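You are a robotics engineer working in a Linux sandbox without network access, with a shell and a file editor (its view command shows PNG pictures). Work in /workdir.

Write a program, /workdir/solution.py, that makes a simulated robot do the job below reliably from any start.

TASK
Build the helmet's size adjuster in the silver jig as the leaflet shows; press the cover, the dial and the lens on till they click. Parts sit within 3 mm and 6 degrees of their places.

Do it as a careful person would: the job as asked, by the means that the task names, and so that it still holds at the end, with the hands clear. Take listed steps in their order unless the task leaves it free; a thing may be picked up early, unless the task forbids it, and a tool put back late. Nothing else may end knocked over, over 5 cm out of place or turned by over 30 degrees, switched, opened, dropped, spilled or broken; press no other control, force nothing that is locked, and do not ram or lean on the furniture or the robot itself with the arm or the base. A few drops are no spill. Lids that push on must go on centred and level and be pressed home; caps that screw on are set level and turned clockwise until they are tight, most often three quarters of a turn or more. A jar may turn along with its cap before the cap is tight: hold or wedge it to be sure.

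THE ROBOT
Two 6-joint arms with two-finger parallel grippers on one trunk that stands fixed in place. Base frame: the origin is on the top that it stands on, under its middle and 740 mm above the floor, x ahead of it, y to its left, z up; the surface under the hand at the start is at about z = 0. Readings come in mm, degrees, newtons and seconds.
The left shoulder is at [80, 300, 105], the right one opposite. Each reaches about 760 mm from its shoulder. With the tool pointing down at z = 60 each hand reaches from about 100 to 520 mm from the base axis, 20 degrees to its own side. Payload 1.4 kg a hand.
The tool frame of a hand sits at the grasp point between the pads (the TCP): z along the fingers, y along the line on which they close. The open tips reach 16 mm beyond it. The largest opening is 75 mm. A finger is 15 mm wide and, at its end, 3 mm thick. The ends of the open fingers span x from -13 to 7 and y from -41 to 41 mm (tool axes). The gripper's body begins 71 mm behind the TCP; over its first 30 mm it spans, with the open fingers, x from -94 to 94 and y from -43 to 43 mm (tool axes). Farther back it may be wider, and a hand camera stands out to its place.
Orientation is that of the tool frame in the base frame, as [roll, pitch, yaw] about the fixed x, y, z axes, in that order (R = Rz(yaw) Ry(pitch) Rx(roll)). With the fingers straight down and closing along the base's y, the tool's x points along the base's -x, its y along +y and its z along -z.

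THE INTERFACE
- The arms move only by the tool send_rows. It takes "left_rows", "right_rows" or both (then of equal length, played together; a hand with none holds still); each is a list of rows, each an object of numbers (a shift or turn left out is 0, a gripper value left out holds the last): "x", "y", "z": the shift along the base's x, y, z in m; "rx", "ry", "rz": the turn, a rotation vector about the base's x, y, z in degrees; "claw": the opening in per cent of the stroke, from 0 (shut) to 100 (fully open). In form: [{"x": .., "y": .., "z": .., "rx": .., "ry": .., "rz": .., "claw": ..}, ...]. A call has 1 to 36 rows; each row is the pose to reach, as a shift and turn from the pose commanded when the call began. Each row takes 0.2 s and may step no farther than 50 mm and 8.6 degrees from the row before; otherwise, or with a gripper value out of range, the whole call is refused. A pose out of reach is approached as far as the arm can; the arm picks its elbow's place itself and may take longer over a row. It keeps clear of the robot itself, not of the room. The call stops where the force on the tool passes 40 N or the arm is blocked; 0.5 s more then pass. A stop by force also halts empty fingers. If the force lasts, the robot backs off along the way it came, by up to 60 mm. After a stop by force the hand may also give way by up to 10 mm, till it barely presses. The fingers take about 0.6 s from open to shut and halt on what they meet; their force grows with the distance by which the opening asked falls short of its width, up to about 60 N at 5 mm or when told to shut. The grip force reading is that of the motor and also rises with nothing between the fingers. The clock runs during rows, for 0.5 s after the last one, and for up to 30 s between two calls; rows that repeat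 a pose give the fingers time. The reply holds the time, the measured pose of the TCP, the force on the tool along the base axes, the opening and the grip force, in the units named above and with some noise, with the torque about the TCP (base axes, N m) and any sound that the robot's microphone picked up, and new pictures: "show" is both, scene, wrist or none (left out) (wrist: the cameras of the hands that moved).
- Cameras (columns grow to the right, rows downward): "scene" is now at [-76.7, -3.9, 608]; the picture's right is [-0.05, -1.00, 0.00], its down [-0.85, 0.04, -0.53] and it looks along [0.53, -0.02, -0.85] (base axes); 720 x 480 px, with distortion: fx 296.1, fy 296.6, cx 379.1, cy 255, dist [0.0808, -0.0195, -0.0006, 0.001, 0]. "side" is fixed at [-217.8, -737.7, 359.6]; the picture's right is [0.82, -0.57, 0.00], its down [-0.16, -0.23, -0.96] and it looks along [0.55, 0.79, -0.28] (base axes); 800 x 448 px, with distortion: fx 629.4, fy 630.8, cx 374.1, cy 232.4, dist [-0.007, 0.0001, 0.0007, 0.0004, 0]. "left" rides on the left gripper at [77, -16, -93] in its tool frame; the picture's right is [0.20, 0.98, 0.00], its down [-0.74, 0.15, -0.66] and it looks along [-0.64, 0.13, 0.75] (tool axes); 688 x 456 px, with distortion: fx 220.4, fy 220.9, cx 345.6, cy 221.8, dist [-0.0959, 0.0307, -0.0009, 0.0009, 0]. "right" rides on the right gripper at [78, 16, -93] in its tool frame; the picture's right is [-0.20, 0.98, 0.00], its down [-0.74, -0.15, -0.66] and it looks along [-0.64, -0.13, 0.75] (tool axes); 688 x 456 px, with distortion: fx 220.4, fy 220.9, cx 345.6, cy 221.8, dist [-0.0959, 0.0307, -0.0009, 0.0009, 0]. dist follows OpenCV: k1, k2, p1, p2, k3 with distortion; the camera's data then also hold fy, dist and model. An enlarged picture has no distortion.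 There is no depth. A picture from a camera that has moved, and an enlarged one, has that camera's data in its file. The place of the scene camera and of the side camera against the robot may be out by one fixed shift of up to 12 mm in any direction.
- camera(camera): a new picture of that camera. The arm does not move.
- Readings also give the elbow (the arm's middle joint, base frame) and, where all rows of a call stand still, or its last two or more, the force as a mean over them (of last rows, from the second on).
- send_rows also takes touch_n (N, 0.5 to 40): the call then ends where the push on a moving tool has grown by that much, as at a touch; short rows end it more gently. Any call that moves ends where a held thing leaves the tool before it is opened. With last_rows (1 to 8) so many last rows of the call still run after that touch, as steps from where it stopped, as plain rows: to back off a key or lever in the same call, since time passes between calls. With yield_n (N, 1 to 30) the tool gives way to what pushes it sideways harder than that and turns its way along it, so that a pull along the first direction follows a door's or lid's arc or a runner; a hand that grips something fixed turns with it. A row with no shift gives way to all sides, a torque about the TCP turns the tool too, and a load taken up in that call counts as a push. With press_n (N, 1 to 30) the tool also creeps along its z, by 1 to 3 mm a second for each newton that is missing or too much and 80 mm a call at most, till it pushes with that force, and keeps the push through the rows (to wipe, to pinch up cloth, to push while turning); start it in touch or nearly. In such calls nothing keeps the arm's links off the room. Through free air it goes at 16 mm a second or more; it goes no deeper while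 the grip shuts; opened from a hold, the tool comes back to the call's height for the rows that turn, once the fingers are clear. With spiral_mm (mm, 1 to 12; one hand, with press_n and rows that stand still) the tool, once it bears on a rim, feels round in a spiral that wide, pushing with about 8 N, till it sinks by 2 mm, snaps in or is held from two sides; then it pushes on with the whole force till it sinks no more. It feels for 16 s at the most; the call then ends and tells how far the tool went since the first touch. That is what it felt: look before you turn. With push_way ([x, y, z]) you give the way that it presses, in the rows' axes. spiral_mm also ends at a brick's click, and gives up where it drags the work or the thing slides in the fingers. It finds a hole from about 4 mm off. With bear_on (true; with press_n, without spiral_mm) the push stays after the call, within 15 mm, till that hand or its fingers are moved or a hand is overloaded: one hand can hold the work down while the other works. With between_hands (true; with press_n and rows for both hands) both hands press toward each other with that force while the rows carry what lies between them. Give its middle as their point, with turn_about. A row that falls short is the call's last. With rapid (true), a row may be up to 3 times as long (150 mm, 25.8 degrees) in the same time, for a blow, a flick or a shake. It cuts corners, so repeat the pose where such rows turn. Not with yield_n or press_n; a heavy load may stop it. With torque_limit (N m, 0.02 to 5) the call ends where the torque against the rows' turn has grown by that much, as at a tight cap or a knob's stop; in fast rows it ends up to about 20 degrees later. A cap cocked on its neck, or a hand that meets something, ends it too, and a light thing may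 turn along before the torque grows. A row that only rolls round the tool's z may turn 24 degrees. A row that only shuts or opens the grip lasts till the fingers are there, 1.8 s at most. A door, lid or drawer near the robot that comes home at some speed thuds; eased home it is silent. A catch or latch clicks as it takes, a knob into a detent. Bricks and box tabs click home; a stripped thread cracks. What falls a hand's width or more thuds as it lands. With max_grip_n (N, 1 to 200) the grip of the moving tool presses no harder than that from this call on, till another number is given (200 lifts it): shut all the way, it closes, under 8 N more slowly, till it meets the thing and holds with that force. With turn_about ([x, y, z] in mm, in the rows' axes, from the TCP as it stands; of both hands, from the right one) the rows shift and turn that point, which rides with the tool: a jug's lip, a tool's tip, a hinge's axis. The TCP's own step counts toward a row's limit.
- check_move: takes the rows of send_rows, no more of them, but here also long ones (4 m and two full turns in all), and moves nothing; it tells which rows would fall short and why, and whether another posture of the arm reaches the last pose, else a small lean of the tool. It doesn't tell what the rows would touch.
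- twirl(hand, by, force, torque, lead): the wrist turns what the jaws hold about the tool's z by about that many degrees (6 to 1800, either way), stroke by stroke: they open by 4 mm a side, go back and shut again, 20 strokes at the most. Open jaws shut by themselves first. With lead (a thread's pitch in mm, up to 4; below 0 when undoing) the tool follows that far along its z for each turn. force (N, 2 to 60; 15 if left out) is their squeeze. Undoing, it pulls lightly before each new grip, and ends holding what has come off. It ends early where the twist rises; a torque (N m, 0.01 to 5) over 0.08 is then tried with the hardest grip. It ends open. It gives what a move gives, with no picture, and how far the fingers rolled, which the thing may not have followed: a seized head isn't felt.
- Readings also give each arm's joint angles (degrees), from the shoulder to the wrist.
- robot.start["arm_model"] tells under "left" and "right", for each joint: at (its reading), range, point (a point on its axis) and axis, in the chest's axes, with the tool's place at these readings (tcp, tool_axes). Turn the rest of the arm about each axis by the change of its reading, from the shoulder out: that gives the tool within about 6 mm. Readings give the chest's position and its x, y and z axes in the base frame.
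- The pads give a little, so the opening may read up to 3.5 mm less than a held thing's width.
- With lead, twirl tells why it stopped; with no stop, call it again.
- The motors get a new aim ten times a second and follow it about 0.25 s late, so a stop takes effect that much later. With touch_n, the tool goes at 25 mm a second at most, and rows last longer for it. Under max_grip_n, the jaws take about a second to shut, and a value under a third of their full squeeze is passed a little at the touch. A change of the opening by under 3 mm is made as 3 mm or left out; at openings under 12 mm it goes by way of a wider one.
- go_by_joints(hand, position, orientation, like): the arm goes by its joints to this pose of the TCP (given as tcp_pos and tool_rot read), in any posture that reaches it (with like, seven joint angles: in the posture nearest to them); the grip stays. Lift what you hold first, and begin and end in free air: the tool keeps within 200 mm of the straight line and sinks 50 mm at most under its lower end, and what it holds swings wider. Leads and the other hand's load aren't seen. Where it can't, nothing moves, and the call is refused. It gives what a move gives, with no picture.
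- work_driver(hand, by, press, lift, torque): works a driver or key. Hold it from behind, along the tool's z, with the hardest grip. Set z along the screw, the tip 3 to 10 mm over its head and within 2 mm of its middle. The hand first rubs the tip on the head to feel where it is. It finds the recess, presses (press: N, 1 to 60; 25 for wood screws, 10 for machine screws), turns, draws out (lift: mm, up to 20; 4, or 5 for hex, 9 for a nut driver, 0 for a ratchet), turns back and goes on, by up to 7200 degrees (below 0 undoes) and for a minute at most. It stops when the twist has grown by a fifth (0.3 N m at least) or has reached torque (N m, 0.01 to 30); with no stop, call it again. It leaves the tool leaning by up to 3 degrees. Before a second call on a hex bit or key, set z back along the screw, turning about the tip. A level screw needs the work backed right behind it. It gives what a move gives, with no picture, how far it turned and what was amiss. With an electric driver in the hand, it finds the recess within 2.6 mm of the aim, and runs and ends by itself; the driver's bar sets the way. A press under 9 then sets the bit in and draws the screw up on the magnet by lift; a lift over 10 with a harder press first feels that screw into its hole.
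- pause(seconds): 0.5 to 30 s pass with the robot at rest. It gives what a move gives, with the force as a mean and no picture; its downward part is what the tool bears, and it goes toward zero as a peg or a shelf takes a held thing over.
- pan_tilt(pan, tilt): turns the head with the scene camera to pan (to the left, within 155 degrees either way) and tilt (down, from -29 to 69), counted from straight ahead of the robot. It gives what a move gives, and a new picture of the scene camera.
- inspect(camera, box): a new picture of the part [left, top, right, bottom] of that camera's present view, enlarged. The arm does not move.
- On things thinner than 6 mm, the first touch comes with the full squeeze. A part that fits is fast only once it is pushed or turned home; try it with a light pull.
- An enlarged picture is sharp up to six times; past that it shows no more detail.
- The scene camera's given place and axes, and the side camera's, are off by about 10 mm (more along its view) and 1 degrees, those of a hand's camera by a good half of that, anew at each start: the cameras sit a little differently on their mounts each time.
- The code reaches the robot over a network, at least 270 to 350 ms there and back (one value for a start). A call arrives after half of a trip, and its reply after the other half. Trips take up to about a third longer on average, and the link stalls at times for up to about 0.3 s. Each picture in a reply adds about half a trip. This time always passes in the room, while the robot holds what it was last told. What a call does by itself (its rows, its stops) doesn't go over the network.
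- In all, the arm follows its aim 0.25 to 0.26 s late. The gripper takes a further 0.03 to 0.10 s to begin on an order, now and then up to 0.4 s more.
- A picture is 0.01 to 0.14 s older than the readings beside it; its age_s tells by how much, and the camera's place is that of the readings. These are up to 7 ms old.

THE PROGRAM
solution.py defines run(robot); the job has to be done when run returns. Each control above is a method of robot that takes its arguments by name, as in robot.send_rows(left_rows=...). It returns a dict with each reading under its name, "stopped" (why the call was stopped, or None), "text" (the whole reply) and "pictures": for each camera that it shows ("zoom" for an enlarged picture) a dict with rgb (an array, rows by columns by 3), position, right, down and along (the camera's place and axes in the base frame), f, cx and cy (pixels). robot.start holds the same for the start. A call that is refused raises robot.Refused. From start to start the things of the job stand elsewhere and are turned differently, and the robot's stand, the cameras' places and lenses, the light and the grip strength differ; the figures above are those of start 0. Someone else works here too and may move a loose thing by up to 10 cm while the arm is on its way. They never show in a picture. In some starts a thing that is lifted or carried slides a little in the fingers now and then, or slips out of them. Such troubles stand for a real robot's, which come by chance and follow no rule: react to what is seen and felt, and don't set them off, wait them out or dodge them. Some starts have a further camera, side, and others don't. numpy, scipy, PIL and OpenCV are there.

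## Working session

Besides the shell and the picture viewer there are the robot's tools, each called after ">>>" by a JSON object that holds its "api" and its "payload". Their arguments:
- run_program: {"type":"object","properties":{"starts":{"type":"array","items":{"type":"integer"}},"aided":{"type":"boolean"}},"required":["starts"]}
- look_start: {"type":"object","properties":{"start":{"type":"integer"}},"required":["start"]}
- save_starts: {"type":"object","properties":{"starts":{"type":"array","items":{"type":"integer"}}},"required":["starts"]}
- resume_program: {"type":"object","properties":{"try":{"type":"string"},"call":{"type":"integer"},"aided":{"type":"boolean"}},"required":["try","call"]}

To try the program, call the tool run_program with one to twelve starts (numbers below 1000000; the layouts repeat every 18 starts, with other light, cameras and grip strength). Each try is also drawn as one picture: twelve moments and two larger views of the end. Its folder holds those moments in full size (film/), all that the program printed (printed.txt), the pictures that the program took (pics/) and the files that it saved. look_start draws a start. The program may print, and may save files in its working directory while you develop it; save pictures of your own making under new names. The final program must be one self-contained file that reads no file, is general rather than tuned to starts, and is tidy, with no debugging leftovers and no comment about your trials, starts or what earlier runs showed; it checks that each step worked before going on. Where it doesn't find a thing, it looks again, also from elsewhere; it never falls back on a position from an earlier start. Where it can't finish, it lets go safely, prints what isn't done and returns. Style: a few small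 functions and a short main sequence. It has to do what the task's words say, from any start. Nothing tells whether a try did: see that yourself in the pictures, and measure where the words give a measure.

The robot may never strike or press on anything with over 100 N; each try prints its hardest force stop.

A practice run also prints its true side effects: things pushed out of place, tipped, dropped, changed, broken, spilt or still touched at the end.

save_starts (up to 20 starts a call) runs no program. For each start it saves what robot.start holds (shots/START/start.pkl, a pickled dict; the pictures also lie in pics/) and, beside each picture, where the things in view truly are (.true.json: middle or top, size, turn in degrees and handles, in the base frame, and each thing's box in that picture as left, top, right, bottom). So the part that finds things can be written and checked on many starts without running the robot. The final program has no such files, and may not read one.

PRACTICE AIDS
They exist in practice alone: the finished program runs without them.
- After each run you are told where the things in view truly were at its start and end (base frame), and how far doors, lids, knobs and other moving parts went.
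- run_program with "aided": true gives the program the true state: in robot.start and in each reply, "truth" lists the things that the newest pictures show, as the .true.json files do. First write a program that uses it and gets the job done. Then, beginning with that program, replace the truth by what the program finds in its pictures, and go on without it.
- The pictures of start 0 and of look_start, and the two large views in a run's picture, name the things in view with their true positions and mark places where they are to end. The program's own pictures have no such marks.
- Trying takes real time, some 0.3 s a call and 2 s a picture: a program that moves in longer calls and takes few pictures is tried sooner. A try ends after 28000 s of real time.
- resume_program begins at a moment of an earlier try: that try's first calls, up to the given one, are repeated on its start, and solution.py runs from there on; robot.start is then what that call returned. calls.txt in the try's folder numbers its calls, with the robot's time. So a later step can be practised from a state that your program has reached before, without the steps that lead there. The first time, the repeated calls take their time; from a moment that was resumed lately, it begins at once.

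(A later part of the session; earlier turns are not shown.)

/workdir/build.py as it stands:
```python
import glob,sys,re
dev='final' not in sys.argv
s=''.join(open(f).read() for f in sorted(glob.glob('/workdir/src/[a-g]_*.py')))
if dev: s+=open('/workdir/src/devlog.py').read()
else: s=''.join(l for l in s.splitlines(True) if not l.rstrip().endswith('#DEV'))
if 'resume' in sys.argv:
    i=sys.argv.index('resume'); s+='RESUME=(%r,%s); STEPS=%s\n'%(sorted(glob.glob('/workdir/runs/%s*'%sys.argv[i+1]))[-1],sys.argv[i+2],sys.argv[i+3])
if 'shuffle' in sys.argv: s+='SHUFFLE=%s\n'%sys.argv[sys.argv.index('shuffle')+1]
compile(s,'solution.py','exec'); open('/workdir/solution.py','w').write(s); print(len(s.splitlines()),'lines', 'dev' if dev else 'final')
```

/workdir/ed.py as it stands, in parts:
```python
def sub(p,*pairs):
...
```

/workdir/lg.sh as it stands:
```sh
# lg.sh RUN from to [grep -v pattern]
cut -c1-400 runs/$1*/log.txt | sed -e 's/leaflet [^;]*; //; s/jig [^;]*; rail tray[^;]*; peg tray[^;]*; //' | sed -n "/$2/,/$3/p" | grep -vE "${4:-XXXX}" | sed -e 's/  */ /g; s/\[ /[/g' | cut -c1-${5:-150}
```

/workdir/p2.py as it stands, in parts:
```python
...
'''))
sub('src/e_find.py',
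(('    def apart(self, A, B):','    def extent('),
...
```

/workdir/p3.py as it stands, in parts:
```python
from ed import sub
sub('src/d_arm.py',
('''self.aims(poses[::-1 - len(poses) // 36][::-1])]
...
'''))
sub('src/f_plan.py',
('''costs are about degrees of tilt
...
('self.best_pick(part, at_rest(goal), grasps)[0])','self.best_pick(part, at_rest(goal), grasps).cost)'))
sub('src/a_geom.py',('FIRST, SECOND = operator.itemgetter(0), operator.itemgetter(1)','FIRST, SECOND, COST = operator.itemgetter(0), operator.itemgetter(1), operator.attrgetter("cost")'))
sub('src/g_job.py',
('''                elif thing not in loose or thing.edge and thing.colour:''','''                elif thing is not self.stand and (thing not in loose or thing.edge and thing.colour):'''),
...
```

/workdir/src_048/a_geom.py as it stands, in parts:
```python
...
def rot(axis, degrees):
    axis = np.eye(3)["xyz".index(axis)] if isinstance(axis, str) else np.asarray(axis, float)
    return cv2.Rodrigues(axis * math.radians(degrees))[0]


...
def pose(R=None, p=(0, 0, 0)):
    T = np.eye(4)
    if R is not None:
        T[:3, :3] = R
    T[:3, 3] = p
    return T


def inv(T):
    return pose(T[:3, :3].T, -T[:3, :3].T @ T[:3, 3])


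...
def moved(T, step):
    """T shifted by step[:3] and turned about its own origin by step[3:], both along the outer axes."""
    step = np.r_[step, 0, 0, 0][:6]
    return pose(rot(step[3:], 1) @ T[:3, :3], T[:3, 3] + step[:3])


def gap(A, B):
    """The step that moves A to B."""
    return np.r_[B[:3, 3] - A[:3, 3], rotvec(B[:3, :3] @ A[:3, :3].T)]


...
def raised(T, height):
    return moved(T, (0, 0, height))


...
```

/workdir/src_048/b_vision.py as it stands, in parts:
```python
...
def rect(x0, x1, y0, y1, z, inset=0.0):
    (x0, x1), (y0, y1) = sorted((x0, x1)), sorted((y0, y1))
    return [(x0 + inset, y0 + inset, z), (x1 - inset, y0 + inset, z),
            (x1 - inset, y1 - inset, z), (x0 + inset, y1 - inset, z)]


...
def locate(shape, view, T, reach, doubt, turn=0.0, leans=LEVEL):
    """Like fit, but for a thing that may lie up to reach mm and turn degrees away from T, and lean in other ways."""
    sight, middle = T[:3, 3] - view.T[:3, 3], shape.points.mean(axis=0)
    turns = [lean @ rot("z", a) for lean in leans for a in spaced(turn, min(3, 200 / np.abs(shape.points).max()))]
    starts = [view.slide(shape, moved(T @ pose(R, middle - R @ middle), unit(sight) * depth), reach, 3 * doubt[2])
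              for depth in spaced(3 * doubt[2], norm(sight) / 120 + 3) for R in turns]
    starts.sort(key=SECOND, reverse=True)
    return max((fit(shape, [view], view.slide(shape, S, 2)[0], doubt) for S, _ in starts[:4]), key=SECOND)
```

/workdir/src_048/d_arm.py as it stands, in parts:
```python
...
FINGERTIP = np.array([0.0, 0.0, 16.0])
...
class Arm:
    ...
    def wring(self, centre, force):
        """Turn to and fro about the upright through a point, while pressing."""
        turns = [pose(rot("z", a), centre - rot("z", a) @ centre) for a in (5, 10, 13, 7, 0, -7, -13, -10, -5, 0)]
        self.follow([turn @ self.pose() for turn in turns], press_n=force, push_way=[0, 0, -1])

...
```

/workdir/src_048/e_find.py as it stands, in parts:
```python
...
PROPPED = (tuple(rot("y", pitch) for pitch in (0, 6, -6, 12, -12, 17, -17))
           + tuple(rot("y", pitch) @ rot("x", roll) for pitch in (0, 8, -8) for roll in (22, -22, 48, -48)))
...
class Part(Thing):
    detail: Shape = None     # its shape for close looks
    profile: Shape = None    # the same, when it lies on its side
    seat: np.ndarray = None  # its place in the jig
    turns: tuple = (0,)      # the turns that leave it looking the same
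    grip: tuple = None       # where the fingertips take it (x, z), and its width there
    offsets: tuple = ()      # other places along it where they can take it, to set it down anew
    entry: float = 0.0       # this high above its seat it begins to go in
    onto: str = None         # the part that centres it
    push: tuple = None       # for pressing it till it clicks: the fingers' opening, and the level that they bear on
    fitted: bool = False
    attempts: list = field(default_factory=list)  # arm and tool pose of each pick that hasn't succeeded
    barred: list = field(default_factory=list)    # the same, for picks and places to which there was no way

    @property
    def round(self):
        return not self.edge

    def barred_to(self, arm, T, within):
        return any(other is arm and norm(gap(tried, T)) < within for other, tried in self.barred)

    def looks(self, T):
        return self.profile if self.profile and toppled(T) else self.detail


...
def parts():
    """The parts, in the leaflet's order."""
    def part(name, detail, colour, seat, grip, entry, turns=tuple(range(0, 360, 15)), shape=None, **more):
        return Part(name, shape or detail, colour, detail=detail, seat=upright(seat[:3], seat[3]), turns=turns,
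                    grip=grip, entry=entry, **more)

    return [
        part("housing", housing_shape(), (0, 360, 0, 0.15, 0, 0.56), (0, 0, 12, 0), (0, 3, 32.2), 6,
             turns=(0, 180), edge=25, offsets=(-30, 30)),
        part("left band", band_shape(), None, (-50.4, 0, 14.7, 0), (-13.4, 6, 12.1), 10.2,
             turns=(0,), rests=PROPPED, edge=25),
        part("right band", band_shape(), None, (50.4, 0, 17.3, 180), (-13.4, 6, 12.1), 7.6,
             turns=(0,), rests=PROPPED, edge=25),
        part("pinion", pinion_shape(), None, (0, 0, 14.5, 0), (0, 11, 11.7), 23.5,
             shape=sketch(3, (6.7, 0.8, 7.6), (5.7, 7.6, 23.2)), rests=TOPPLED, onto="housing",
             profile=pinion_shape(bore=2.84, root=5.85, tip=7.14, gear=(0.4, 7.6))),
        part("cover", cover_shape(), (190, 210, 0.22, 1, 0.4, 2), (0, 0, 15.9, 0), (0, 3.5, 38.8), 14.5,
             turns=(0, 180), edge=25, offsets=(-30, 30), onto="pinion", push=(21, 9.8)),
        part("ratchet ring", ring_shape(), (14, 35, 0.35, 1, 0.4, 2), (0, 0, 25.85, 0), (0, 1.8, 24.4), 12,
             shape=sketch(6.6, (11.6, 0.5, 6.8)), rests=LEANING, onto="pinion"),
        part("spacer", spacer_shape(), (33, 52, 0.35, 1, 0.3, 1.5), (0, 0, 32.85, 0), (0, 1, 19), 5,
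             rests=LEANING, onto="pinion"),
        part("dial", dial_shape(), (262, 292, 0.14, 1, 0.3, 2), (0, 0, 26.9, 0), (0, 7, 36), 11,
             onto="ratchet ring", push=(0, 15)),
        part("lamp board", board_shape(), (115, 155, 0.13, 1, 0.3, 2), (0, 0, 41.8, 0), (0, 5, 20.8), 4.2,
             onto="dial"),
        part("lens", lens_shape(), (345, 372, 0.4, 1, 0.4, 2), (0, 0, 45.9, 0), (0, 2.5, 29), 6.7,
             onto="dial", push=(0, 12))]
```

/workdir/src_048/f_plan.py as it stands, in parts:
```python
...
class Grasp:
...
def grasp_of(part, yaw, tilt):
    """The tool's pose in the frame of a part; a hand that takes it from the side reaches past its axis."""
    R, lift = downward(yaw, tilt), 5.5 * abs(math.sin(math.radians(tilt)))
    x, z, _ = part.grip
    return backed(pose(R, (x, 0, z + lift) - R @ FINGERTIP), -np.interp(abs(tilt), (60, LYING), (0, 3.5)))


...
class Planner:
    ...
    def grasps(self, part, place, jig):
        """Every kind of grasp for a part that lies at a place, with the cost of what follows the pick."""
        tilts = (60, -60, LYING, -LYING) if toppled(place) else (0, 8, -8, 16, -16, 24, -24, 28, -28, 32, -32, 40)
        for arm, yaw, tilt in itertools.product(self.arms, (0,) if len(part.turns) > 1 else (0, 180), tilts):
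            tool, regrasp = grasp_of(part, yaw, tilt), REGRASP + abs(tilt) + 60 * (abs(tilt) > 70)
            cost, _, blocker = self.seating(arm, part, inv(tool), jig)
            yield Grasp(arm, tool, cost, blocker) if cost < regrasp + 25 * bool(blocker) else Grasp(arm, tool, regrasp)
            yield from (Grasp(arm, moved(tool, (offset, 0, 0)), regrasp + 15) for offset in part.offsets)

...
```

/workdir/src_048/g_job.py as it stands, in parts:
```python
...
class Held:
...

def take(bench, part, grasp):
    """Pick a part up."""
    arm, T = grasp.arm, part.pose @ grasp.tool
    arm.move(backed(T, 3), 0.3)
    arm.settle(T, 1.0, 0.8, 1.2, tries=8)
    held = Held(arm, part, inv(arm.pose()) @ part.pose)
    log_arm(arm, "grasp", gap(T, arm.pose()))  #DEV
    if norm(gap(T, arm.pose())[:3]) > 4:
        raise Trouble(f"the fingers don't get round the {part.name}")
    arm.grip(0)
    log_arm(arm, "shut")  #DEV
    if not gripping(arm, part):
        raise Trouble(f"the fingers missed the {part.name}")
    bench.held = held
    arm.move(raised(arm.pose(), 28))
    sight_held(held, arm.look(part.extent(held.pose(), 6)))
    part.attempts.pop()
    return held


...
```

```bash
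cd /workdir && python - <<'E'
from ed import sub
sub('src/a_geom.py',
('''def gap(A, B):''','''def turned_about(point, R):
    """The motion that turns by R about a point."""
    return pose(R, point - R @ point)


def gap(A, B):'''))
sub('src/b_vision.py',('T @ pose(R, middle - R @ middle)','T @ turned_about(middle, R)'))
sub('src/d_arm.py',('pose(rot("z", a), centre - rot("z", a) @ centre)','turned_about(centre, rot("z", a))'))
sub('src/e_find.py',
('''    offsets: tuple = ()      # other places along it where they can take it, to set it down anew
''','''    variants: list = ()      # other ways to take it, only to set it down anew, as motions of the hand from there
'''),
('''    return [
        part("housing"''','''    by_an_end = [pose(p=(x, 0, 0)) for x in (-30, 30)]
    askew = [raised(turned_about(np.array([0, 0, 9]), rot("x", roll)), 1) for roll in (-9, 9)]
    return [
        part("housing"'''),
('turns=(0, 180), edge=25, offsets=(-30, 30)),','turns=(0, 180), edge=25, variants=by_an_end),'),
('turns=(0, 180), edge=25, offsets=(-30, 30), onto','turns=(0, 180), edge=25, variants=by_an_end, onto'),
('''(-13.4, 6, 12.1), 10.2,
             turns=(0,), rests=PROPPED, edge=25),''','''(-13.4, 6, 12.1), 10.2,
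             turns=(0,), rests=PROPPED, edge=25, variants=askew),'''),
('''(-13.4, 6, 12.1), 7.6,
             turns=(0,), rests=PROPPED, edge=25),''','''(-13.4, 6, 12.1), 7.6,
             turns=(0,), rests=PROPPED, edge=25, variants=askew),'''))
sub('src/f_plan.py',
('yield from (Grasp(arm, moved(tool, (offset, 0, 0)), regrasp + 15) for offset in part.offsets)',
 'yield from (Grasp(arm, variant @ tool, regrasp + 15) for variant in part.variants)'))
sub('src/g_job.py',
('''def take(bench, part, grasp):''','''def squared(hold):
    """A part's pose in the tool frame, once the fingers have set it square between them."""
    up = hold[:3, 2]
    return turned_about(FINGERTIP / 2, rot(np.cross(up, up * (1, 0, 1)), math.degrees(1))) @ hold


def take(bench, part, grasp):'''),
('held = Held(arm, part, inv(arm.pose()) @ part.pose)','held = Held(arm, part, squared(inv(arm.pose()) @ part.pose))'))
E
cat > t58.py <<'E'
from devv import *
P=parts()[1]
for v in P.variants:
    tool=v@grasp_of(P,0,16); h=inv(tool); s=squared(h)
    print(gap(h,s), s[:3,2], gap(s,inv(grasp_of(P,0,16))))
E
python t58.py; grep -n "snapshot call" runs/038_start161/log.txt | head -5; grep -n "snapshot call\|==" runs/048_start215/log.txt | head -12
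```

```text
[ 0.01 -2.49  0.05  8.51  0.   -2.44] [-0.28 -0.   -0.96] [-0.26  0.93 -0.89  0.14 -0.   -0.04]
[ 0.01  2.49  0.05 -8.51  0.    2.44] [-0.28  0.   -0.96] [-0.26 -0.93 -0.89 -0.14 -0.    0.04]
6:  snapshot call 11
35:  snapshot call 52
48:  snapshot call 71
77:  snapshot call 117
93:  snapshot call 142
17:== housing t=65
18:  snapshot call 31
47:== left band t=121
48:  snapshot call 70
62:  snapshot call 96
85:== right band t=215
86:  snapshot call 130
107:  snapshot call 169
115:  snapshot call 182
128:  snapshot call 201
157:== pinion t=453
158:  snapshot call 249
```

```bash
cd /workdir && sed -i 's|turned_about(FINGERTIP / 2, |turned_about(FINGERTIP, |' src/g_job.py && grep -n "snapshot call\|==" runs/038_start161/log.txt | head -8; python build.py resume 048_start215 130 1
```

```text
5:== housing t=11
6:  snapshot call 11
34:== left band t=84
35:  snapshot call 52
48:  snapshot call 71
76:== right band t=183
77:  snapshot call 117
93:  snapshot call 142
1878 lines dev
```

>>> {"api": "resume_program", "payload": {"try": "048_start215", "call": 130}}

```text
start 215: the program ran to its end; ended at 303 s after 56 calls; force stops 0; side effects: none; picture: runs/049_start215/film.png
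truly, at the start (base frame, mm): adjuster housing middle [166.0, 64.0, 13.0], turned -175.0 degrees; toothed band middle [226.0, -47.0, 7.0], turned -144.0 degrees; toothed band middle [201.0, 325.0, 15.0], turned -64.0 degrees; pinion middle [351.0, 21.0, 24.0], turned -30.0 degrees; ratchet ring middle [408.0, -275.0, 14.0], turned -83.0 degrees; brass spacer middle [405.0, -380.0, 17.0], turned -90.0 degrees; lamp board middle [330.0, -276.0, 5.0], turned 148.0 degrees; adjuster cover middle [219.0, 352.0, 5.0], turned -39.0 degrees; ribbed dial middle [419.0, 92.0, 10.0], turned -37.0 degrees; lamp lens middle [152.0, -153.0, 6.0], turned -154.0 degrees; leaflet middle [590.0, -61.0, 133.0], turned -84.0 degrees
truly, at the end (base frame, mm): adjuster housing middle [340.0, -40.0, 25.0], turned -90.0 degrees; toothed band middle [339.0, 11.0, 22.0], turned -90.0 degrees; toothed band middle [340.0, -90.0, 25.0], turned 90.0 degrees; pinion middle [282.0, 148.0, 12.0], turned -16.0 degrees; ratchet ring middle [408.0, -275.0, 14.0], turned -83.0 degrees; lamp board middle [330.0, -276.0, 5.0], turned 148.0 degrees; adjuster cover middle [220.0, 352.0, 5.0], turned -39.0 degrees; ribbed dial middle [419.0, 92.0, 10.0], turned -37.0 degrees; lamp lens middle [152.0, -153.0, 6.0], turned -154.0 degrees; leaflet middle [590.0, -61.0, 133.0], turned -84.0 degrees
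```

```bash
cd /workdir && bash lg.sh 049_start215 "== right band" "== pinion" "snapshot|stand" 170 | head -40; python build.py resume 038_start161 117 1
```

```text
== right band
 plan right band left cost 66 tilt 12 lean 12 x -13 room 18.5 [-13.0 170.9 80.6 7.0 10.2 -51.6]
 go room 28 [-0.8 -0.5 5.8 -0.4 -0.1 0.1] F [0.6, -0.9, 1.4] open 22.9
 #1 right band rough 0.77 [-0.8 6.7 -2.1 2.0 -2.1 1.2] at [200.6 332.7 6.1] tilt 14
 #2 right band fine 0.78 [0.3 -0.6 0.7 0.8 -0.2 0.0] at [200.9 332.0 6.8] tilt 14
 grasp [0.7 -0.6 -0.1 -0.0 0.1 0.3] F [-0.7, -0.3, 0.9] open 22.9
 shut F [-0.5, -0.1, -0.4] open 13.0
 #3 right band held 0.79 [0.4 -0.4 0.7 -3.0 -0.1 0.4] at [200.2 331.6 31.6] tilt 4
 seating inf None
 spot [190.0 30.0 0.0] 40 0
 go room 24 [1.7 1.2 4.7 0.0 -0.2 -0.1] F [0.5, -0.3, -0.4] open 13.0
 touch [0.9 -0.2 -1.7 -0.1 -0.2 -0.2] F [1.3, 0.6, 3.5] open 13.0
 open F [0.7, -0.5, -0.4] open 22.9
 plan right band right cost 5 tilt 0 lean 0 x -13 room 9.0 [66.2 382.0 83.3 0.0 -0.0 -26.3]
 go room 28 [1.6 -1.4 -0.1 -0.2 -0.7 -0.1] F [0.3, -0.3, -1.1] open 22.9
 go room 24 [0.6 0.3 3.6 0.1 0.2 -0.0] F [-0.2, 0.8, 0.8] open 23.1
 #4 right band rough 0.75 [3.9 0.4 -1.4 2.0 0.5 -0.1] at [194.7 30.1 -1.4] tilt 2
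 #5 right band fine 0.74 [0.2 1.5 1.8 0.1 -0.2 -0.1] at [194.9 31.6 0.4] tilt 2
 grasp [0.6 0.0 0.1 0.3 0.2 -0.0] F [0.1, -0.1, 0.1] open 23.1
 shut F [-0.1, 0.0, 1.0] open 13.0
 #6 right band held 0.69 [-0.6 -1.2 -0.7 0.4 1.1 0.0] at [193.5 29.8 22.2] tilt 3
 seating 4 None
 go room 23 [-0.8 1.5 2.2 -0.0 0.5 -0.4] F [0.4, -0.1, -0.1] open 13.0
 #7 jig 0.68 [1.6 -0.2 -0.7 0.0 -0.2 -0.2] at [341.8 -40.1 -0.7] tilt 0
 #8 right band held 0.75 [-0.1 -0.5 0.8 -0.4 -1.6 -0.1] at [339.1 -90.2 48.2] tilt 1
 #9 jig 0.67 [-0.5 0.0 -0.1 -0.0 0.1 -0.0] at [339.7 -39.9 -0.1] tilt 0
 #10 right band held 0.78 [-0.1 -0.1 0.2 -0.2 -0.6 0.0] at [341.4 -91.3 46.9] tilt 1
 probe [0.0 0.0 0.0]
 #11 jig 0.67 [-0.2 0.4 -0.2 0.1 0.2 0.1] at [340.0 -39.5 -0.2] tilt 0
 #12 right band held 0.80 [-0.0 -0.0 0.4 -0.2 -0.1 -0.1] at [341.4 -90.4 29.7] tilt 1
 ready [0.4 0.2 10.5 -0.3 -0.5 -0.1] F [0.5, 1.2, 1.4] open 13.0
 down 5 [-0.9 -0.3 4.3 0.0 0.1 0.4] F [0.1, 0.8, 0.4] open 13.0
 down 0 [0.0 1.0 1.2 0.0 0.1 -0.0] F [-0.5, 0.5, 0.2] open 13.0
 press [0.1 0.7 0.2 0.0 -0.2 -0.0] F [1.3, 2.3, 6.8] open 13.0
 open F [-0.1, 0.0, 0.9] open 23.1
 #13 jig 0.64 [-0.2 -0.4 0.3 -0.2 0.2 0.0] at [340.0 -40.3 0.3] tilt 0
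 #14 right band seated 0.78 [0.0 0.5 0.3 -0.0 -0.0 0.1] at [340.5 -89.8 17.6] tilt 0
1878 lines dev
```

>>> {"api": "resume_program", "payload": {"try": "038_start161", "call": 117}}

```text
start 161: the program ran to its end; ended at 276 s after 61 calls; force stops 0; side effects: none; picture: runs/050_start161/film.png
truly, at the start (base frame, mm): adjuster housing middle [166.0, 64.0, 13.0], turned -175.0 degrees; toothed band middle [226.0, -47.0, 7.0], turned -144.0 degrees; toothed band middle [201.0, 325.0, 15.0], turned -64.0 degrees; pinion middle [351.0, 21.0, 24.0], turned -30.0 degrees; ratchet ring middle [408.0, -275.0, 14.0], turned -83.0 degrees; brass spacer middle [405.0, -380.0, 17.0], turned -90.0 degrees; lamp board middle [330.0, -276.0, 5.0], turned 148.0 degrees; adjuster cover middle [219.0, 352.0, 5.0], turned -39.0 degrees; ribbed dial middle [419.0, 92.0, 10.0], turned -37.0 degrees; lamp lens middle [152.0, -153.0, 6.0], turned -154.0 degrees; leaflet middle [590.0, -61.0, 133.0], turned -84.0 degrees
truly, at the end (base frame, mm): adjuster housing middle [340.0, -40.0, 25.0], turned -90.0 degrees; toothed band middle [341.0, 10.0, 22.0], turned -90.0 degrees; toothed band middle [340.0, -90.0, 25.0], turned 90.0 degrees; pinion middle [281.0, -241.0, 12.0], turned 37.0 degrees; ratchet ring middle [408.0, -275.0, 14.0], turned -83.0 degrees; brass spacer middle [405.0, -380.0, 17.0], turned -90.0 degrees; lamp board middle [330.0, -276.0, 5.0], turned 148.0 degrees; adjuster cover middle [219.0, 352.0, 5.0], turned -39.0 degrees; ribbed dial middle [419.0, 92.0, 10.0], turned -37.0 degrees; lamp lens middle [152.0, -153.0, 6.0], turned -154.0 degrees; leaflet middle [590.0, -61.0, 133.0], turned -84.0 degrees
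```

```bash
cd /workdir && bash lg.sh 050_start161 "== right band" "== pinion" "snapshot|stand" 170 | head -40
```

```text
== right band
 plan right band left cost 66 tilt 12 lean 12 x -13 room 9.2 [-12.2 172.3 81.0 7.0 9.8 -51.7]
 go room 28 [0.4 -0.0 1.0 -0.2 0.4 0.1] F [-0.9, 0.0, 0.2] open 23.0
 #1 right band rough 0.76 [-0.7 4.7 -2.0 2.8 -3.1 0.2] at [201.3 331.3 6.4] tilt 15
 #2 right band fine 0.72 [0.7 -1.3 0.5 0.0 -0.3 -0.2] at [202.0 330.0 6.9] tilt 15
 grasp [-0.4 -0.1 -0.5 -0.1 -0.3 -0.0] F [0.7, -0.7, 1.2] open 23.0
 shut F [-0.8, -0.8, 1.1] open 13.0
 #3 right band held 0.77 [-0.4 0.0 0.5 -0.3 -0.6 -0.2] at [200.5 329.4 32.8] tilt 7
 seating inf None
 spot [190.0 90.0 0.0] -40 0
 go room 25 [1.9 0.6 2.8 0.4 -0.4 0.1] F [1.4, -0.4, 0.0] open 13.0
 touch [-0.3 0.4 -0.2 0.4 -0.4 -0.0] F [0.1, 0.7, 3.0] open 13.0
 open F [0.3, 0.2, 0.2] open 23.0
 plan right band right cost 7 tilt 0 lean 0 x -13 room 9.0 [67.6 401.1 83.3 0.0 -0.0 -107.6]
 go room 30 [-1.0 1.8 0.7 0.5 -0.2 -0.1] F [-0.3, 2.9, 0.5] open 23.0
 go room 37 [-1.2 -0.0 2.1 0.7 0.4 -0.0] F [-0.3, 0.0, 0.7] open 22.2
 #4 right band rough 0.77 [3.2 -0.2 0.0 1.5 -0.9 0.2] at [192.9 90.2 0.0] tilt 2
 #5 right band fine 0.71 [1.0 -0.0 1.2 1.3 -0.4 0.3] at [193.9 90.2 1.2] tilt 3
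 grasp [0.0 -0.1 -0.0 -0.3 0.1 -0.0] F [0.3, 0.8, 0.9] open 22.2
 shut F [-0.2, 1.1, 1.0] open 13.0
 #6 right band held 0.72 [-1.5 0.5 0.5 -0.5 0.2 -0.1] at [192.1 89.6 25.5] tilt 2
 seating 3 None
 go room 24 [-1.0 1.8 4.6 -0.3 0.7 0.0] F [-0.2, 1.2, 0.1] open 13.0
 #7 jig 0.67 [-0.1 -0.4 -1.2 -0.1 -0.2 0.1] at [340.4 -40.3 -1.2] tilt 0
 #8 right band held 0.81 [0.0 -0.4 0.1 -0.0 -1.7 0.1] at [340.1 -90.9 47.6] tilt 1
 probe [0.0 0.0 0.0]
 #9 jig 0.67 [-0.7 -0.1 0.1 0.1 0.4 0.1] at [339.7 -40.1 0.1] tilt 0
 #10 right band held 0.81 [0.1 0.0 -0.0 -0.0 -1.0 -0.1] at [342.4 -89.6 29.0] tilt 2
 ready [0.4 -0.1 10.6 -0.2 -0.0 0.1] F [0.6, 0.1, 0.6] open 13.0
 down 5 [-0.4 -0.5 6.3 -0.3 0.1 0.1] F [-0.3, 0.0, 0.6] open 13.0
 down 0 [-0.7 0.2 4.2 0.2 0.2 0.1] F [0.8, 1.1, 3.4] open 13.0
 press [-0.6 1.5 0.4 0.4 -0.2 0.1] F [1.1, 0.8, 5.6] open 13.0
 open F [-0.6, -0.5, 1.2] open 23.0
 #11 jig 0.67 [-0.0 -0.1 -0.1 -0.1 0.0 -0.2] at [340.5 -40.1 -0.1] tilt 0
 #12 right band seated 0.83 [-0.1 -0.3 0.0 -0.0 0.0 0.2] at [340.6 -90.6 17.3] tilt 0
```

```bash
cd /workdir && cp -r src src_051 && python build.py final && wc -l solution.py && awk 'length>120' solution.py | head && python -c "import ast;ast.parse(open('solution.py').read())" && grep -n "DEV\|open(" solution.py | head
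```

```text
1719 lines final
1719 solution.py
```

```bash
cd /workdir && sed -n 1,520p solution.py
```

```text
"""Builds the helmet's size adjuster in the silver jig, part by part in the leaflet's order.

The things are found by fitting models of their edges to pictures: first from the head's camera, then from a hand's.
The arms' readings are corrected by where the hands' cameras show the jig. Each part is picked up, measured in the
fingers, lowered into its seat, checked there and, if it has to click, pressed home. See run() at the end.
"""
import contextlib
import functools
import itertools
import math
import operator
from dataclasses import dataclass, field, replace

import cv2
import numpy as np
from scipy.spatial import ConvexHull
from scipy.spatial.transform import Rotation

FIRST, SECOND, COST = operator.itemgetter(0), operator.itemgetter(1), operator.attrgetter("cost")
LYING = 95  # the tilt of the pinion when it lies on its side


# ---------------------------------------------------------------- poses (4 x 4, mm and degrees)

def rot(axis, degrees):
    axis = np.eye(3)["xyz".index(axis)] if isinstance(axis, str) else np.asarray(axis, float)
    return cv2.Rodrigues(axis * math.radians(degrees))[0]


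def rotvec(R):
    return Rotation.from_matrix(R).as_rotvec(degrees=True)


def pose(R=None, p=(0, 0, 0)):
    T = np.eye(4)
    if R is not None:
        T[:3, :3] = R
    T[:3, 3] = p
    return T


def inv(T):
    return pose(T[:3, :3].T, -T[:3, :3].T @ T[:3, 3])


def apply(T, points):
    return np.asarray(points, float) @ T[:3, :3].T + T[:3, 3]


def moved(T, step):
    """T shifted by step[:3] and turned about its own origin by step[3:], both along the outer axes."""
    step = np.r_[step, 0, 0, 0][:6]
    return pose(rot(step[3:], 1) @ T[:3, :3], T[:3, 3] + step[:3])


def turned_about(point, R):
    """The motion that turns by R about a point."""
    return pose(R, point - R @ point)


def gap(A, B):
    """The step that moves A to B."""
    return np.r_[B[:3, 3] - A[:3, 3], rotvec(B[:3, :3] @ A[:3, :3].T)]


def norm(v):
    return float(np.linalg.norm(v))


def unit(v):
    return v / np.maximum(np.linalg.norm(v, axis=-1, keepdims=True), 1e-9)


def yaw_of(T):
    return math.degrees(math.atan2(T[1, 0], T[0, 0]))


def tilt_of(T):
    return math.degrees(math.acos(np.clip(T[2, 2], -1, 1)))


def upright(p, yaw=0.0):
    return pose(rot("z", yaw), p)


def toppled(T):
    return tilt_of(T) > 70


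def lying(T):
    """A toppled pose, tipped about the part's middle to the slope at which it lies on its gear and its top rim."""
    R = rot(unit(np.cross((0, 0, 1), T[:3, 2])), LYING - tilt_of(T)) @ T[:3, :3]
    return pose(R, apply(T, (0, 0, 12)) - 12 * R[:, 2])


def at_rest(T):
    """How a part comes to lie on the bench that is let go at T."""
    return lying(raised(T, 7.5 - T[2, 3])) if toppled(T) else upright((*T[:2, 3], 0), yaw_of(T))


def raised(T, height):
    return moved(T, (0, 0, height))


def backed(T, distance):
    """A tool pose drawn back along its fingers."""
    return moved(T, -distance * T[:3, 2])


def spaced(limit, step):
    """Values from -limit to limit, at most step apart."""
    return np.linspace(-limit, limit, 2 * math.ceil(limit / step) + 1)


def around(points, margin):
    """The points, each moved by margin both ways along each axis."""
    return (np.reshape(points, (-1, 1, 3)) + margin * np.r_[np.eye(3), -np.eye(3)]).reshape(-1, 3)


# ---------------------------------------------------------------- shapes and their fit to pictures

MAP_BORDER = 100
LEVEL = (np.eye(3),)


class Shape:
    """The sharp edges of a thing, and the convex solids that it is made of."""

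    def __init__(self, spacing=1.0):
        self.spacing = spacing
        self.points, self.tangents = np.zeros((0, 3)), np.zeros((0, 3))
        self.limbs, self.solids = [], []

    def add(self, points, tangents):
        self.points = np.vstack([self.points, points])
        self.tangents = np.vstack([self.tangents, np.broadcast_to(tangents, points.shape)])

    def line(self, *corners):
        for a, b in zip(np.array(corners[:-1], float), np.array(corners[1:], float)):
            n = max(1, int(norm(b - a) / self.spacing + 0.37))
            self.add(a + np.outer((np.arange(n) + 1) / (n + 1), b - a), unit(b - a))

    def loop(self, corners):
        self.line(*corners, corners[0])

    def circle(self, r, z, x=0.0, y=0.0):
        a = np.linspace(0, 2 * np.pi, 8 * int(r / self.spacing + 1.37), endpoint=False)
        self.add(np.c_[x + r * np.cos(a), y + r * np.sin(a), z + 0 * a], np.c_[-np.sin(a), np.cos(a), 0 * a])

    def teeth(self, count, root, tip, levels):
        a, r = np.linspace(0, 2 * np.pi, 2 * count, endpoint=False), np.tile([root, tip], count)
        for z in levels:
            self.loop(list(np.c_[r * np.cos(a), r * np.sin(a), z + 0 * a]))

    def solid(self, corners):
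        corners = np.array(corners, float)
        faces = np.unique(ConvexHull(corners).equations.round(5), axis=0)
        self.solids.append((faces[:, :3], -faces[:, 3], corners))

    def stack(self, *loops, edges=True):
        """A convex solid through level outlines, given from the bottom up."""
        self.solid(np.vstack(loops))
        if edges:
            for corners in loops:
                self.loop(corners)
            for column in zip(*loops):
                self.line(*column)

    def drum(self, r, bottom, top, x=0.0, y=0.0, limb=True):
        """An upright cylinder; its outline depends on the viewpoint."""
        a = np.linspace(0, 2 * np.pi, 20, endpoint=False)
        self.solid(np.vstack([np.c_[x + r * np.cos(a), y + r * np.sin(a), z + 0 * a] for z in (bottom, top)]))
        if limb:
            self.limbs.append((x, y, r, bottom, top))

    def beam(self, a, b, r):
        ball = r * unit(np.array(list(itertools.product((-1.0, 0, 1), repeat=3))))
        self.solid(np.r_[a + ball, b + ball])

    def pin(self, r, bottom, top, x=0.0, chamfer=1.25):
        self.drum(r, bottom, top - chamfer, x)
        self.circle(r, top - chamfer, x)
        self.circle(r - chamfer, top, x)

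    def bored_top(self, r, bore, z, chamfer):
        """The edges of a ring-shaped top face with both rims chamfered."""
        for radius, level in (r, z - chamfer), (r - chamfer, z), (bore + chamfer, z), (bore, z - chamfer):
            self.circle(radius, level)

    def outline(self, eye):
        """Points and tangents of all edges, for an eye given in the shape's own frame."""
        points, tangents = [self.points], [self.tangents]
        for x, y, r, bottom, top in self.limbs:
            spread = math.acos(min(1.0, r / math.hypot(eye[0] - x, eye[1] - y)))
            z = np.linspace(bottom, top, int((top - bottom) / self.spacing + 2.37))[1:-1]
            for a in math.atan2(eye[1] - y, eye[0] - x) + np.array([-spread, spread]):
                points.append(np.c_[x + r * math.cos(a) + 0 * z, y + r * math.sin(a) + 0 * z, z])
                tangents.append(np.tile([0.0, 0.0, 1.0], (len(z), 1)))
        return np.vstack(points), np.vstack(tangents)

    def hides(self, points, eye, grow):
        hidden = np.zeros(len(points), bool)
        for normals, offsets, _ in self.solids:
            along = (eye - points) @ normals.T
            t = (offsets + grow - points @ normals.T) / np.where(np.abs(along) < 1e-9, 1e-9, along)
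            enter = np.where(along < -1e-9, t, 0).max(axis=1)
            hidden |= np.maximum(enter, 0) < np.where(along > -1e-9, t, 1).min(axis=1)
        return hidden

    def distance(self, points):
        """About how far points lie outside the shape (below 0 inside)."""
        return np.min([(points @ normals.T - offsets).max(axis=-1) for normals, offsets, _ in self.solids], axis=0)

    def corners(self):
        return np.vstack([corners for _, _, corners in self.solids])

    def skin(self, step):
        """The corners, and every so many edge points."""
        return np.r_[self.corners(), self.points[::step]]


def rect(x0, x1, y0, y1, z, inset=0.0):
    (x0, x1), (y0, y1) = sorted((x0, x1)), sorted((y0, y1))
    return [(x0 + inset, y0 + inset, z), (x1 - inset, y0 + inset, z),
            (x1 - inset, y1 - inset, z), (x0 + inset, y1 - inset, z)]


class View:
    """An undistorted picture, its camera's pose, and the (shape, pose, margin) of what may hide things in it."""

    def __init__(self, picture, T, screens=()):
        self.rgb, self.T, self.screens = picture["rgb"], T, list(screens)
        self.f, self.centre = picture["f"], np.array([picture["cx"], picture["cy"]])
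        mix = np.array([[1 / 3, 1, 0.5], [1 / 3, -1, 0.5], [1 / 3, 0, -1]], np.float32)
        self.image = cv2.GaussianBlur(13 * np.float32(self.rgb) ** 0.6 @ mix, (0, 0), 0.8)
        self.size = np.array(self.rgb.shape[1::-1])
        self.grain = float(np.median(np.linalg.norm(self.image[::4, 2::4] - self.image[::4, :-2:4], axis=2))) / 2

    def project(self, points):
        c = apply(inv(self.T), points)
        return c[:, :2] / np.maximum(c[:, 2:], 1.0) * self.f + self.centre, c

    def rays(self, pixels):
        flat = (np.atleast_2d(pixels) - self.centre) / self.f
        return unit(np.c_[flat, np.ones(len(flat))] @ self.T[:3, :3].T)

    def on_level(self, pixels, z):
        rays = self.rays(pixels)
        return self.T[:3, 3] + rays * np.abs((z - self.T[2, 3]) / (rays[:, 2:] + 1e-9))

    def contains(self, pixels, border=3):
        return ((pixels >= border) & (pixels < self.size - border)).all(axis=1)

    def visible(self, shape, T, most=10000):
        """The edge points and tangents of a shape that show in the picture, in the shape's frame."""
        eye = self.T[:3, 3]
        points, tangents = shape.outline(apply(inv(T), eye))
        keep = np.flatnonzero(self.contains(self.project(apply(T, points))[0]))
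        keep = keep[::len(keep) // most + 1]
        for other, place, grow in [(shape, T, -0.08)] + self.screens:
            to_other = inv(place)
            keep = keep[~other.hides(apply(to_other @ T, points[keep]), apply(to_other, eye), grow)]
        return points[keep], tangents[keep]

    def edge_frames(self, points, tangents):
        """Pixels and unit normals of edge points, and the pixels that each moves across its edge per mm."""
        pixels, c = self.project(points)
        along = unit(self.project(points + 0.1 * tangents)[0] - pixels)
        normals = np.c_[-along[:, 1], along[:, 0]]
        slope = np.c_[normals, -(normals * c[:, :2]).sum(axis=1) / c[:, 2]] * self.f / c[:, 2:]
        return pixels, normals, slope @ self.T[:3, :3].T

    def edges_across(self, pixels, normals, reach):
        """Offsets and strengths (0 to 1) of the picture's edges along each normal."""
        steps = np.arange(-reach - 2, reach + 3, dtype=np.float32)
        along = np.c_[normals[:, 1], -normals[:, 0]]
        profile = 0
        for side in (-1.5, 0, 1.5):
            at = ((pixels + side * along)[:, None] + steps[:, None] * normals[:, None]).astype(np.float32)
            profile = profile + cv2.remap(self.image, at[..., 0], at[..., 1], cv2.INTER_LINEAR,
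                                          borderMode=cv2.BORDER_REPLICATE) / 3
        slope = np.linalg.norm(profile[:, 2:] - profile[:, :-2], axis=2) / 2
        before, g, after = slope[:, :-2], slope[:, 1:-1], slope[:, 2:]
        offsets = steps[2:-2] + np.clip(0.5 * (before - after) / np.minimum(before + after - 2 * g, -1e-6), -0.5, 0.5)
        strength = g ** 2 / (g ** 2 + (0.6 + 2 * self.grain) ** 2)
        rival = cv2.dilate(g, np.ones((1, 11), np.uint8))
        return offsets, strength * np.sqrt(g / (rival + 1e-6)) * ((g >= before) & (g > after))

    def match(self, points, tangents, spread):
        """For each edge point: how far the picture's edge lies from it, how sure that is, and its slope."""
        pixels, normals, slope = self.edge_frames(points, tangents)
        offsets, strength = self.edges_across(pixels, normals, int(2.5 * spread + 2))
        likely = strength * np.exp(-0.5 * (offsets / spread) ** 2)
        total = likely.sum(axis=1)
        return (likely * offsets).sum(axis=1) / (total + 1e-9), total / (total + 0.3), slope, likely.max(axis=1)

    def slide(self, shape, T, reach, rise=0.0):
        """T shifted across the view, by up to about reach mm and rise mm in height, to where most of its edges show;
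        and the evidence for it."""
        points, tangents = self.visible(shape, T, 500)
        if len(points) < 10:
            return T, 0.0
        pixels, normals, _ = self.edge_frames(apply(T, points), tangents @ T[:3, :3].T)
        middle = apply(T, points.mean(axis=0))
        pixel, c = self.project(middle[None])
        r = min(int(reach * self.f / c[0, 2] / 2) + 1, MAP_BORDER)
        kinds = np.round(np.arctan2(normals[:, 1], normals[:, 0]) / np.pi * len(self.maps)).astype(int) % len(self.maps)
        distinct = np.unique((pixels // 4) @ (1e2, 1e6) + kinds, return_index=True)[1]
        sums = np.zeros((2, 2 * r + 1, 2 * r + 1), np.float32)
        lengthwise = np.abs(tangents[distinct, 0]) > 0.7
        for group, k, (u, v) in zip(lengthwise, kinds[distinct], (pixels[distinct] / 2).astype(int) + MAP_BORDER - r):
            sums[int(group)] += self.maps[k, v:v + 2 * r + 1, u:u + 2 * r + 1]
        sums -= 0.08 * np.bincount(lengthwise, minlength=2)[:, None, None]
        votes = 2 * np.sqrt(sums.clip(0.1).prod(axis=0))
        v, u = np.unravel_index(votes.argmax(), votes.shape)
        step = 2 * np.array([u - r, v - r])
        level = middle[2] + np.clip(self.T[2, :2] @ step * c[0, 2] / self.f, -rise, rise)
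        shift = self.on_level(pixel + step, level)[0] - middle
        return moved(T, shift), votes.max() * c[0, 2] / self.f

    def maps(self):
        maps = edge_maps(cv2.resize(self.image, None, fx=0.5, fy=0.5, interpolation=cv2.INTER_AREA), 1 + 2 * self.grain)
        return np.pad(maps, ((0, 0), (MAP_BORDER, MAP_BORDER), (MAP_BORDER, MAP_BORDER)))


def edge_maps(image, faint, kinds=12):
    """For each direction, how clearly an edge with that normal passes near each pixel (about 0 to 1)."""
    gx, gy = cv2.Sobel(image, -1, 1, 0, scale=1 / 8), cv2.Sobel(image, -1, 0, 1, scale=1 / 8)
    xx, yy, xy = (gx * gx).sum(axis=2), (gy * gy).sum(axis=2), (gx * gy).sum(axis=2)
    power, angle = xx + yy, 0.5 * np.arctan2(2 * xy, xx - yy)
    strength = power / (power + faint ** 2 + 0.7 * cv2.blur(power, (7, 7)))
    maps = [cv2.dilate(strength * np.cos(angle - k * np.pi / kinds) ** 12, np.ones((2, 2), np.uint8))
            for k in range(kinds)]
    return np.array([m - 0.6 * cv2.blur(m, (15, 15)) for m in (cv2.GaussianBlur(m, (0, 0), 0.7) for m in maps)])


def fit(shape, views, T, doubt, spreads=(6, 4, 3, 2, 1.5, 1, 1), prior=None):
    """Fit a pose to the edges in the views. doubt: how far (mm, degrees) it may be from the prior, along and about
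    its own axes. Returns the pose and the share of the visible edges that the pictures confirm."""
    prior = T if prior is None else prior
    axes = np.kron(np.eye(2), prior[:3, :3])
    stiffness = axes @ np.diag(1 / np.square(doubt, dtype=float)) @ axes.T
    share = 0.0
    for k, spread in enumerate(spreads):
        if k % 3 == 0:
            seen = [(view,) + view.visible(shape, T) for view in views]
            seen = [item for item in seen if len(item[1]) > 5]
            if not seen:
                return T, 0.0
        for _ in range(3):
            H, b, support = stiffness.copy(), stiffness @ gap(T, prior), []
            for view, points, tangents in seen:
                arms = points @ T[:3, :3].T
                offsets, weights, slope, best = view.match(arms + T[:3, 3], tangents @ T[:3, :3].T, spread)
                J = np.c_[slope, np.radians(np.cross(arms, slope))]
                weights = weights * min(1.0, 200 / len(points)) / spread ** 2
                H += J.T @ (J * weights[:, None])
                b += J.T @ (weights * offsets)
                support.append(best)
            T = moved(T, np.linalg.solve(H, b))
            share = float(np.concatenate(support).mean())
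    return T, share


def locate(shape, view, T, reach, doubt, turn=0.0, leans=LEVEL):
    """Like fit, but for a thing that may lie up to reach mm and turn degrees away from T, and lean in other ways."""
    sight, middle = T[:3, 3] - view.T[:3, 3], shape.points.mean(axis=0)
    turns = [lean @ rot("z", a) for lean in leans for a in spaced(turn, min(3, 200 / np.abs(shape.points).max()))]
    starts = [view.slide(shape, moved(T @ turned_about(middle, R), unit(sight) * depth), reach, 3 * doubt[2])
              for depth in spaced(3 * doubt[2], norm(sight) / 120 + 3) for R in turns]
    starts.sort(key=SECOND, reverse=True)
    return max((fit(shape, [view], view.slide(shape, S, 2)[0], doubt) for S, _ in starts[:4]), key=SECOND)


# ---------------------------------------------------------------- the things (mm; x along the length, z up)

def jig_shape(pad=(90.0, 127.0), pad_side=14.0, pad_tops=(14.55, 17.15), pin=115.0, pin_top=24.85):
    s = Shape()
    shoulder, face = rect(-145, 145, -39.8, 39.8, 10.8), rect(-145, 145, -39.8, 39.8, 11.95, inset=1)
    s.stack(rect(-145, 145, -39.8, 39.8, 0), shoulder, face, edges=False)
    s.loop(shoulder)
    s.loop(face)
    for end, top in zip((-1, 1), pad_tops):
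        s.stack(*(rect(end * pad[0], end * pad[1], -pad_side, pad_side, z) for z in (12, top)))
        s.pin(2.5, top, pin_top, end * pin)
        for side in (-1, 1):
            s.circle(3.84, 12.1, end * 135, side * 30)
            for x0, x1, y0 in (29, 38.5, 16.5), (38.5, 45, 13):
                block = end * x0, end * x1, side * y0, side * 23
                s.stack(rect(*block, 12), rect(*block, 16.4), rect(*block, 18, inset=1.5))
    return s


def rail_tray_shape():
    s = Shape(2.0)
    s.stack(*(rect(-85, 85, -57.5, 57.5, z) for z in (0, 4)))
    for x in -49, 29:
        s.stack(*(rect(x - 4, x + 4, -51, 51, z) for z in (4, 12)))
    for x, y in itertools.product((-77, 77), (-50, 50)):
        s.circle(3.8, 4.5, x, y)
    return s


def peg_tray_shape():
    s = Shape(2.0)
    s.stack(*(rect(-89.5, 89.5, -24, 24, z) for z in (0, 6)))
    for x, r in (-60, 5), (0, 9), (60, 8):
        s.drum(r, 6, 14, x)
        s.circle(r, 6.1, x)
    for x, y in itertools.product((-83, 83), (-18, 18)):
        s.circle(3.8, 6.5, x, y)
    return s


def leaflet_shape(half=209.5, run=0.56, foot=4.6, frame=7.65):
    """The leaning leaflet; its origin is the middle of its front foot."""
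    s = Shape(3.0)
    s.solid(rect(-half, half, -2, 191, 0) + rect(-half, half, 263 * run, 191, 265))
    for inset in 0, frame:
        corners = (-1, 120), (-1, inset), (1, inset), (1, 120)
        s.line(*[(k * (half - inset), z * run - 2.5, foot + z) for k, z in corners])
    return s


def stand_shape():
    """The robot's own stand: the mast, and the feet and plates of the arms."""
    s = Shape()
    s.drum(54, 0, 48, limb=False)
    s.drum(45, 48, 110, limb=False)
    s.solid(rect(-35, 20, -22, 22, 110) + rect(-150, -70, -25, 25, 400))
    for k in (-1, 1):
        s.stack(rect(25, 95, k * 200, k * 400, 0), rect(25, 95, k * 200, k * 400, 2), edges=False)
        s.drum(42, 2, 60, 60, k * 300, limb=False)
        s.drum(62, 60, 140, 60, k * 300, limb=False)
        for a, b in ((25, 208), (25, 270)), ((95, 210), (95, 270)), ((33, 200), (87, 200)):
            s.line((a[0], k * a[1], 2.05), (b[0], k * b[1], 2.05))
        for x, y in itertools.product((40, 80), (210, 250)):
            s.circle(3, 2.05, x, k * y)
    return s


def housing_shape(end=38.0, side=16.1, inner=12.67, floor=2.5, wall=10.77, chamfer=1.0, post=26.0):
    s = Shape()
    s.stack(rect(-end, end, -side, side, 0), rect(-end, end, -side, side, floor), edges=False)
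    s.loop(rect(-end, end, -side, side, 0.1))
    s.pin(2.5, floor, post)
    section = [(side, floor), (side, wall - chamfer), (side - chamfer, wall),
               (inner + chamfer, wall), (inner, wall - chamfer), (inner, floor)]
    for k in (-1, 1):
        s.line((k * end, -inner, floor), (k * end, inner, floor))
        ends = [[(x, k * y, z) for y, z in section] for x in (-end, end)]
        s.solid(ends[0] + ends[1])
        for corners in ends + list(zip(*ends))[1:5]:
            s.line(*corners)
    return s


def band_shape(end=75.5, side=11.9, thick=2.5, hole=(-64.7, 3.6), slot=(18.4, 68.6, 8.6),
               block=(-22.9, -3.8, 6.05, 14.1)):
    s = Shape()
    x0, x1, y = slot
    for piece in (-end, x0, -side, side), (x0, x1, -side, -y), (x0, x1, y, side), (x1, end, -side, side):
        s.stack(rect(*piece, 0), rect(*piece, thick), edges=False)
    for z in (0, thick):
        s.loop(rect(-end, end, -side, side, z))
        s.line((x0, y, z), (x0, -y, z), (x1, -y, z), (x1, y, z))
    s.circle(hole[1], thick, hole[0])
    foot, top = (rect(block[0], block[1], -block[2], block[2], z) for z in (thick, block[3]))
    s.solid(foot + top)
    s.loop(top)
    for column in zip(foot, top):
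        s.line(*column)
    return s


def cover_shape(end=37.9, side=19.38, under=7.45, top=9.8, hole=6.6, tab=(25.2, 19.0)):
    s = Shape()
    s.stack(rect(-end, end, -side, side, under), rect(-end, end, -side, side, top))
    s.circle(hole, top)
    for k in (-1, 1):
        s.stack(*(rect(-tab[0], tab[0], k * 16.6, k * tab[1], z) for z in (0, under)))
    return s


def pinion_shape(r=5.8, bore=2.92, top=23.3, chamfer=0.5, root=5.96, tip=7.24, gear=(1.4, 7.45)):
    s = Shape(0.5)
    s.drum(6.6, 0.5, 6.6, limb=False)
    s.drum(r, 9, top - chamfer - 0.1)
    s.bored_top(r, bore, top, chamfer)
    s.teeth(14, root, tip, gear)
    s.limbs.append((0, 0, tip - 0.12, *gear))
    s.circle(bore + chamfer, 0)
    s.circle(bore, chamfer)
    return s


def ring_shape(root=10.83, tip=12.4, bore=6.35, top=7.0, chamfer=0.5, foot=0.55):
    s = Shape(0.5)
    s.drum(11.4, 1.5, top - 1.5, limb=False)
    s.teeth(20, root, tip, (foot, top - chamfer))
    s.circle(bore + chamfer, top)
    s.circle(bore, top - chamfer)
    return s


def spacer_shape(r=9.5, bore=6.35, top=5.0, chamfer=0.5, foot=0.5):
    s = Shape(0.5)
    s.drum(r, foot, top - chamfer - 0.1)
    s.circle(r, foot)
    s.bored_top(r, bore, top, chamfer)
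    return s


def dial_shape(r=17.22, recess=10.98, top=19.0, chamfer=0.6):
    s = Shape(0.7)
    s.drum(17.7, 0, 12, limb=False)
    s.drum(r, 13, top - chamfer - 0.1)
    s.bored_top(r, recess, top, chamfer)
    return s
```

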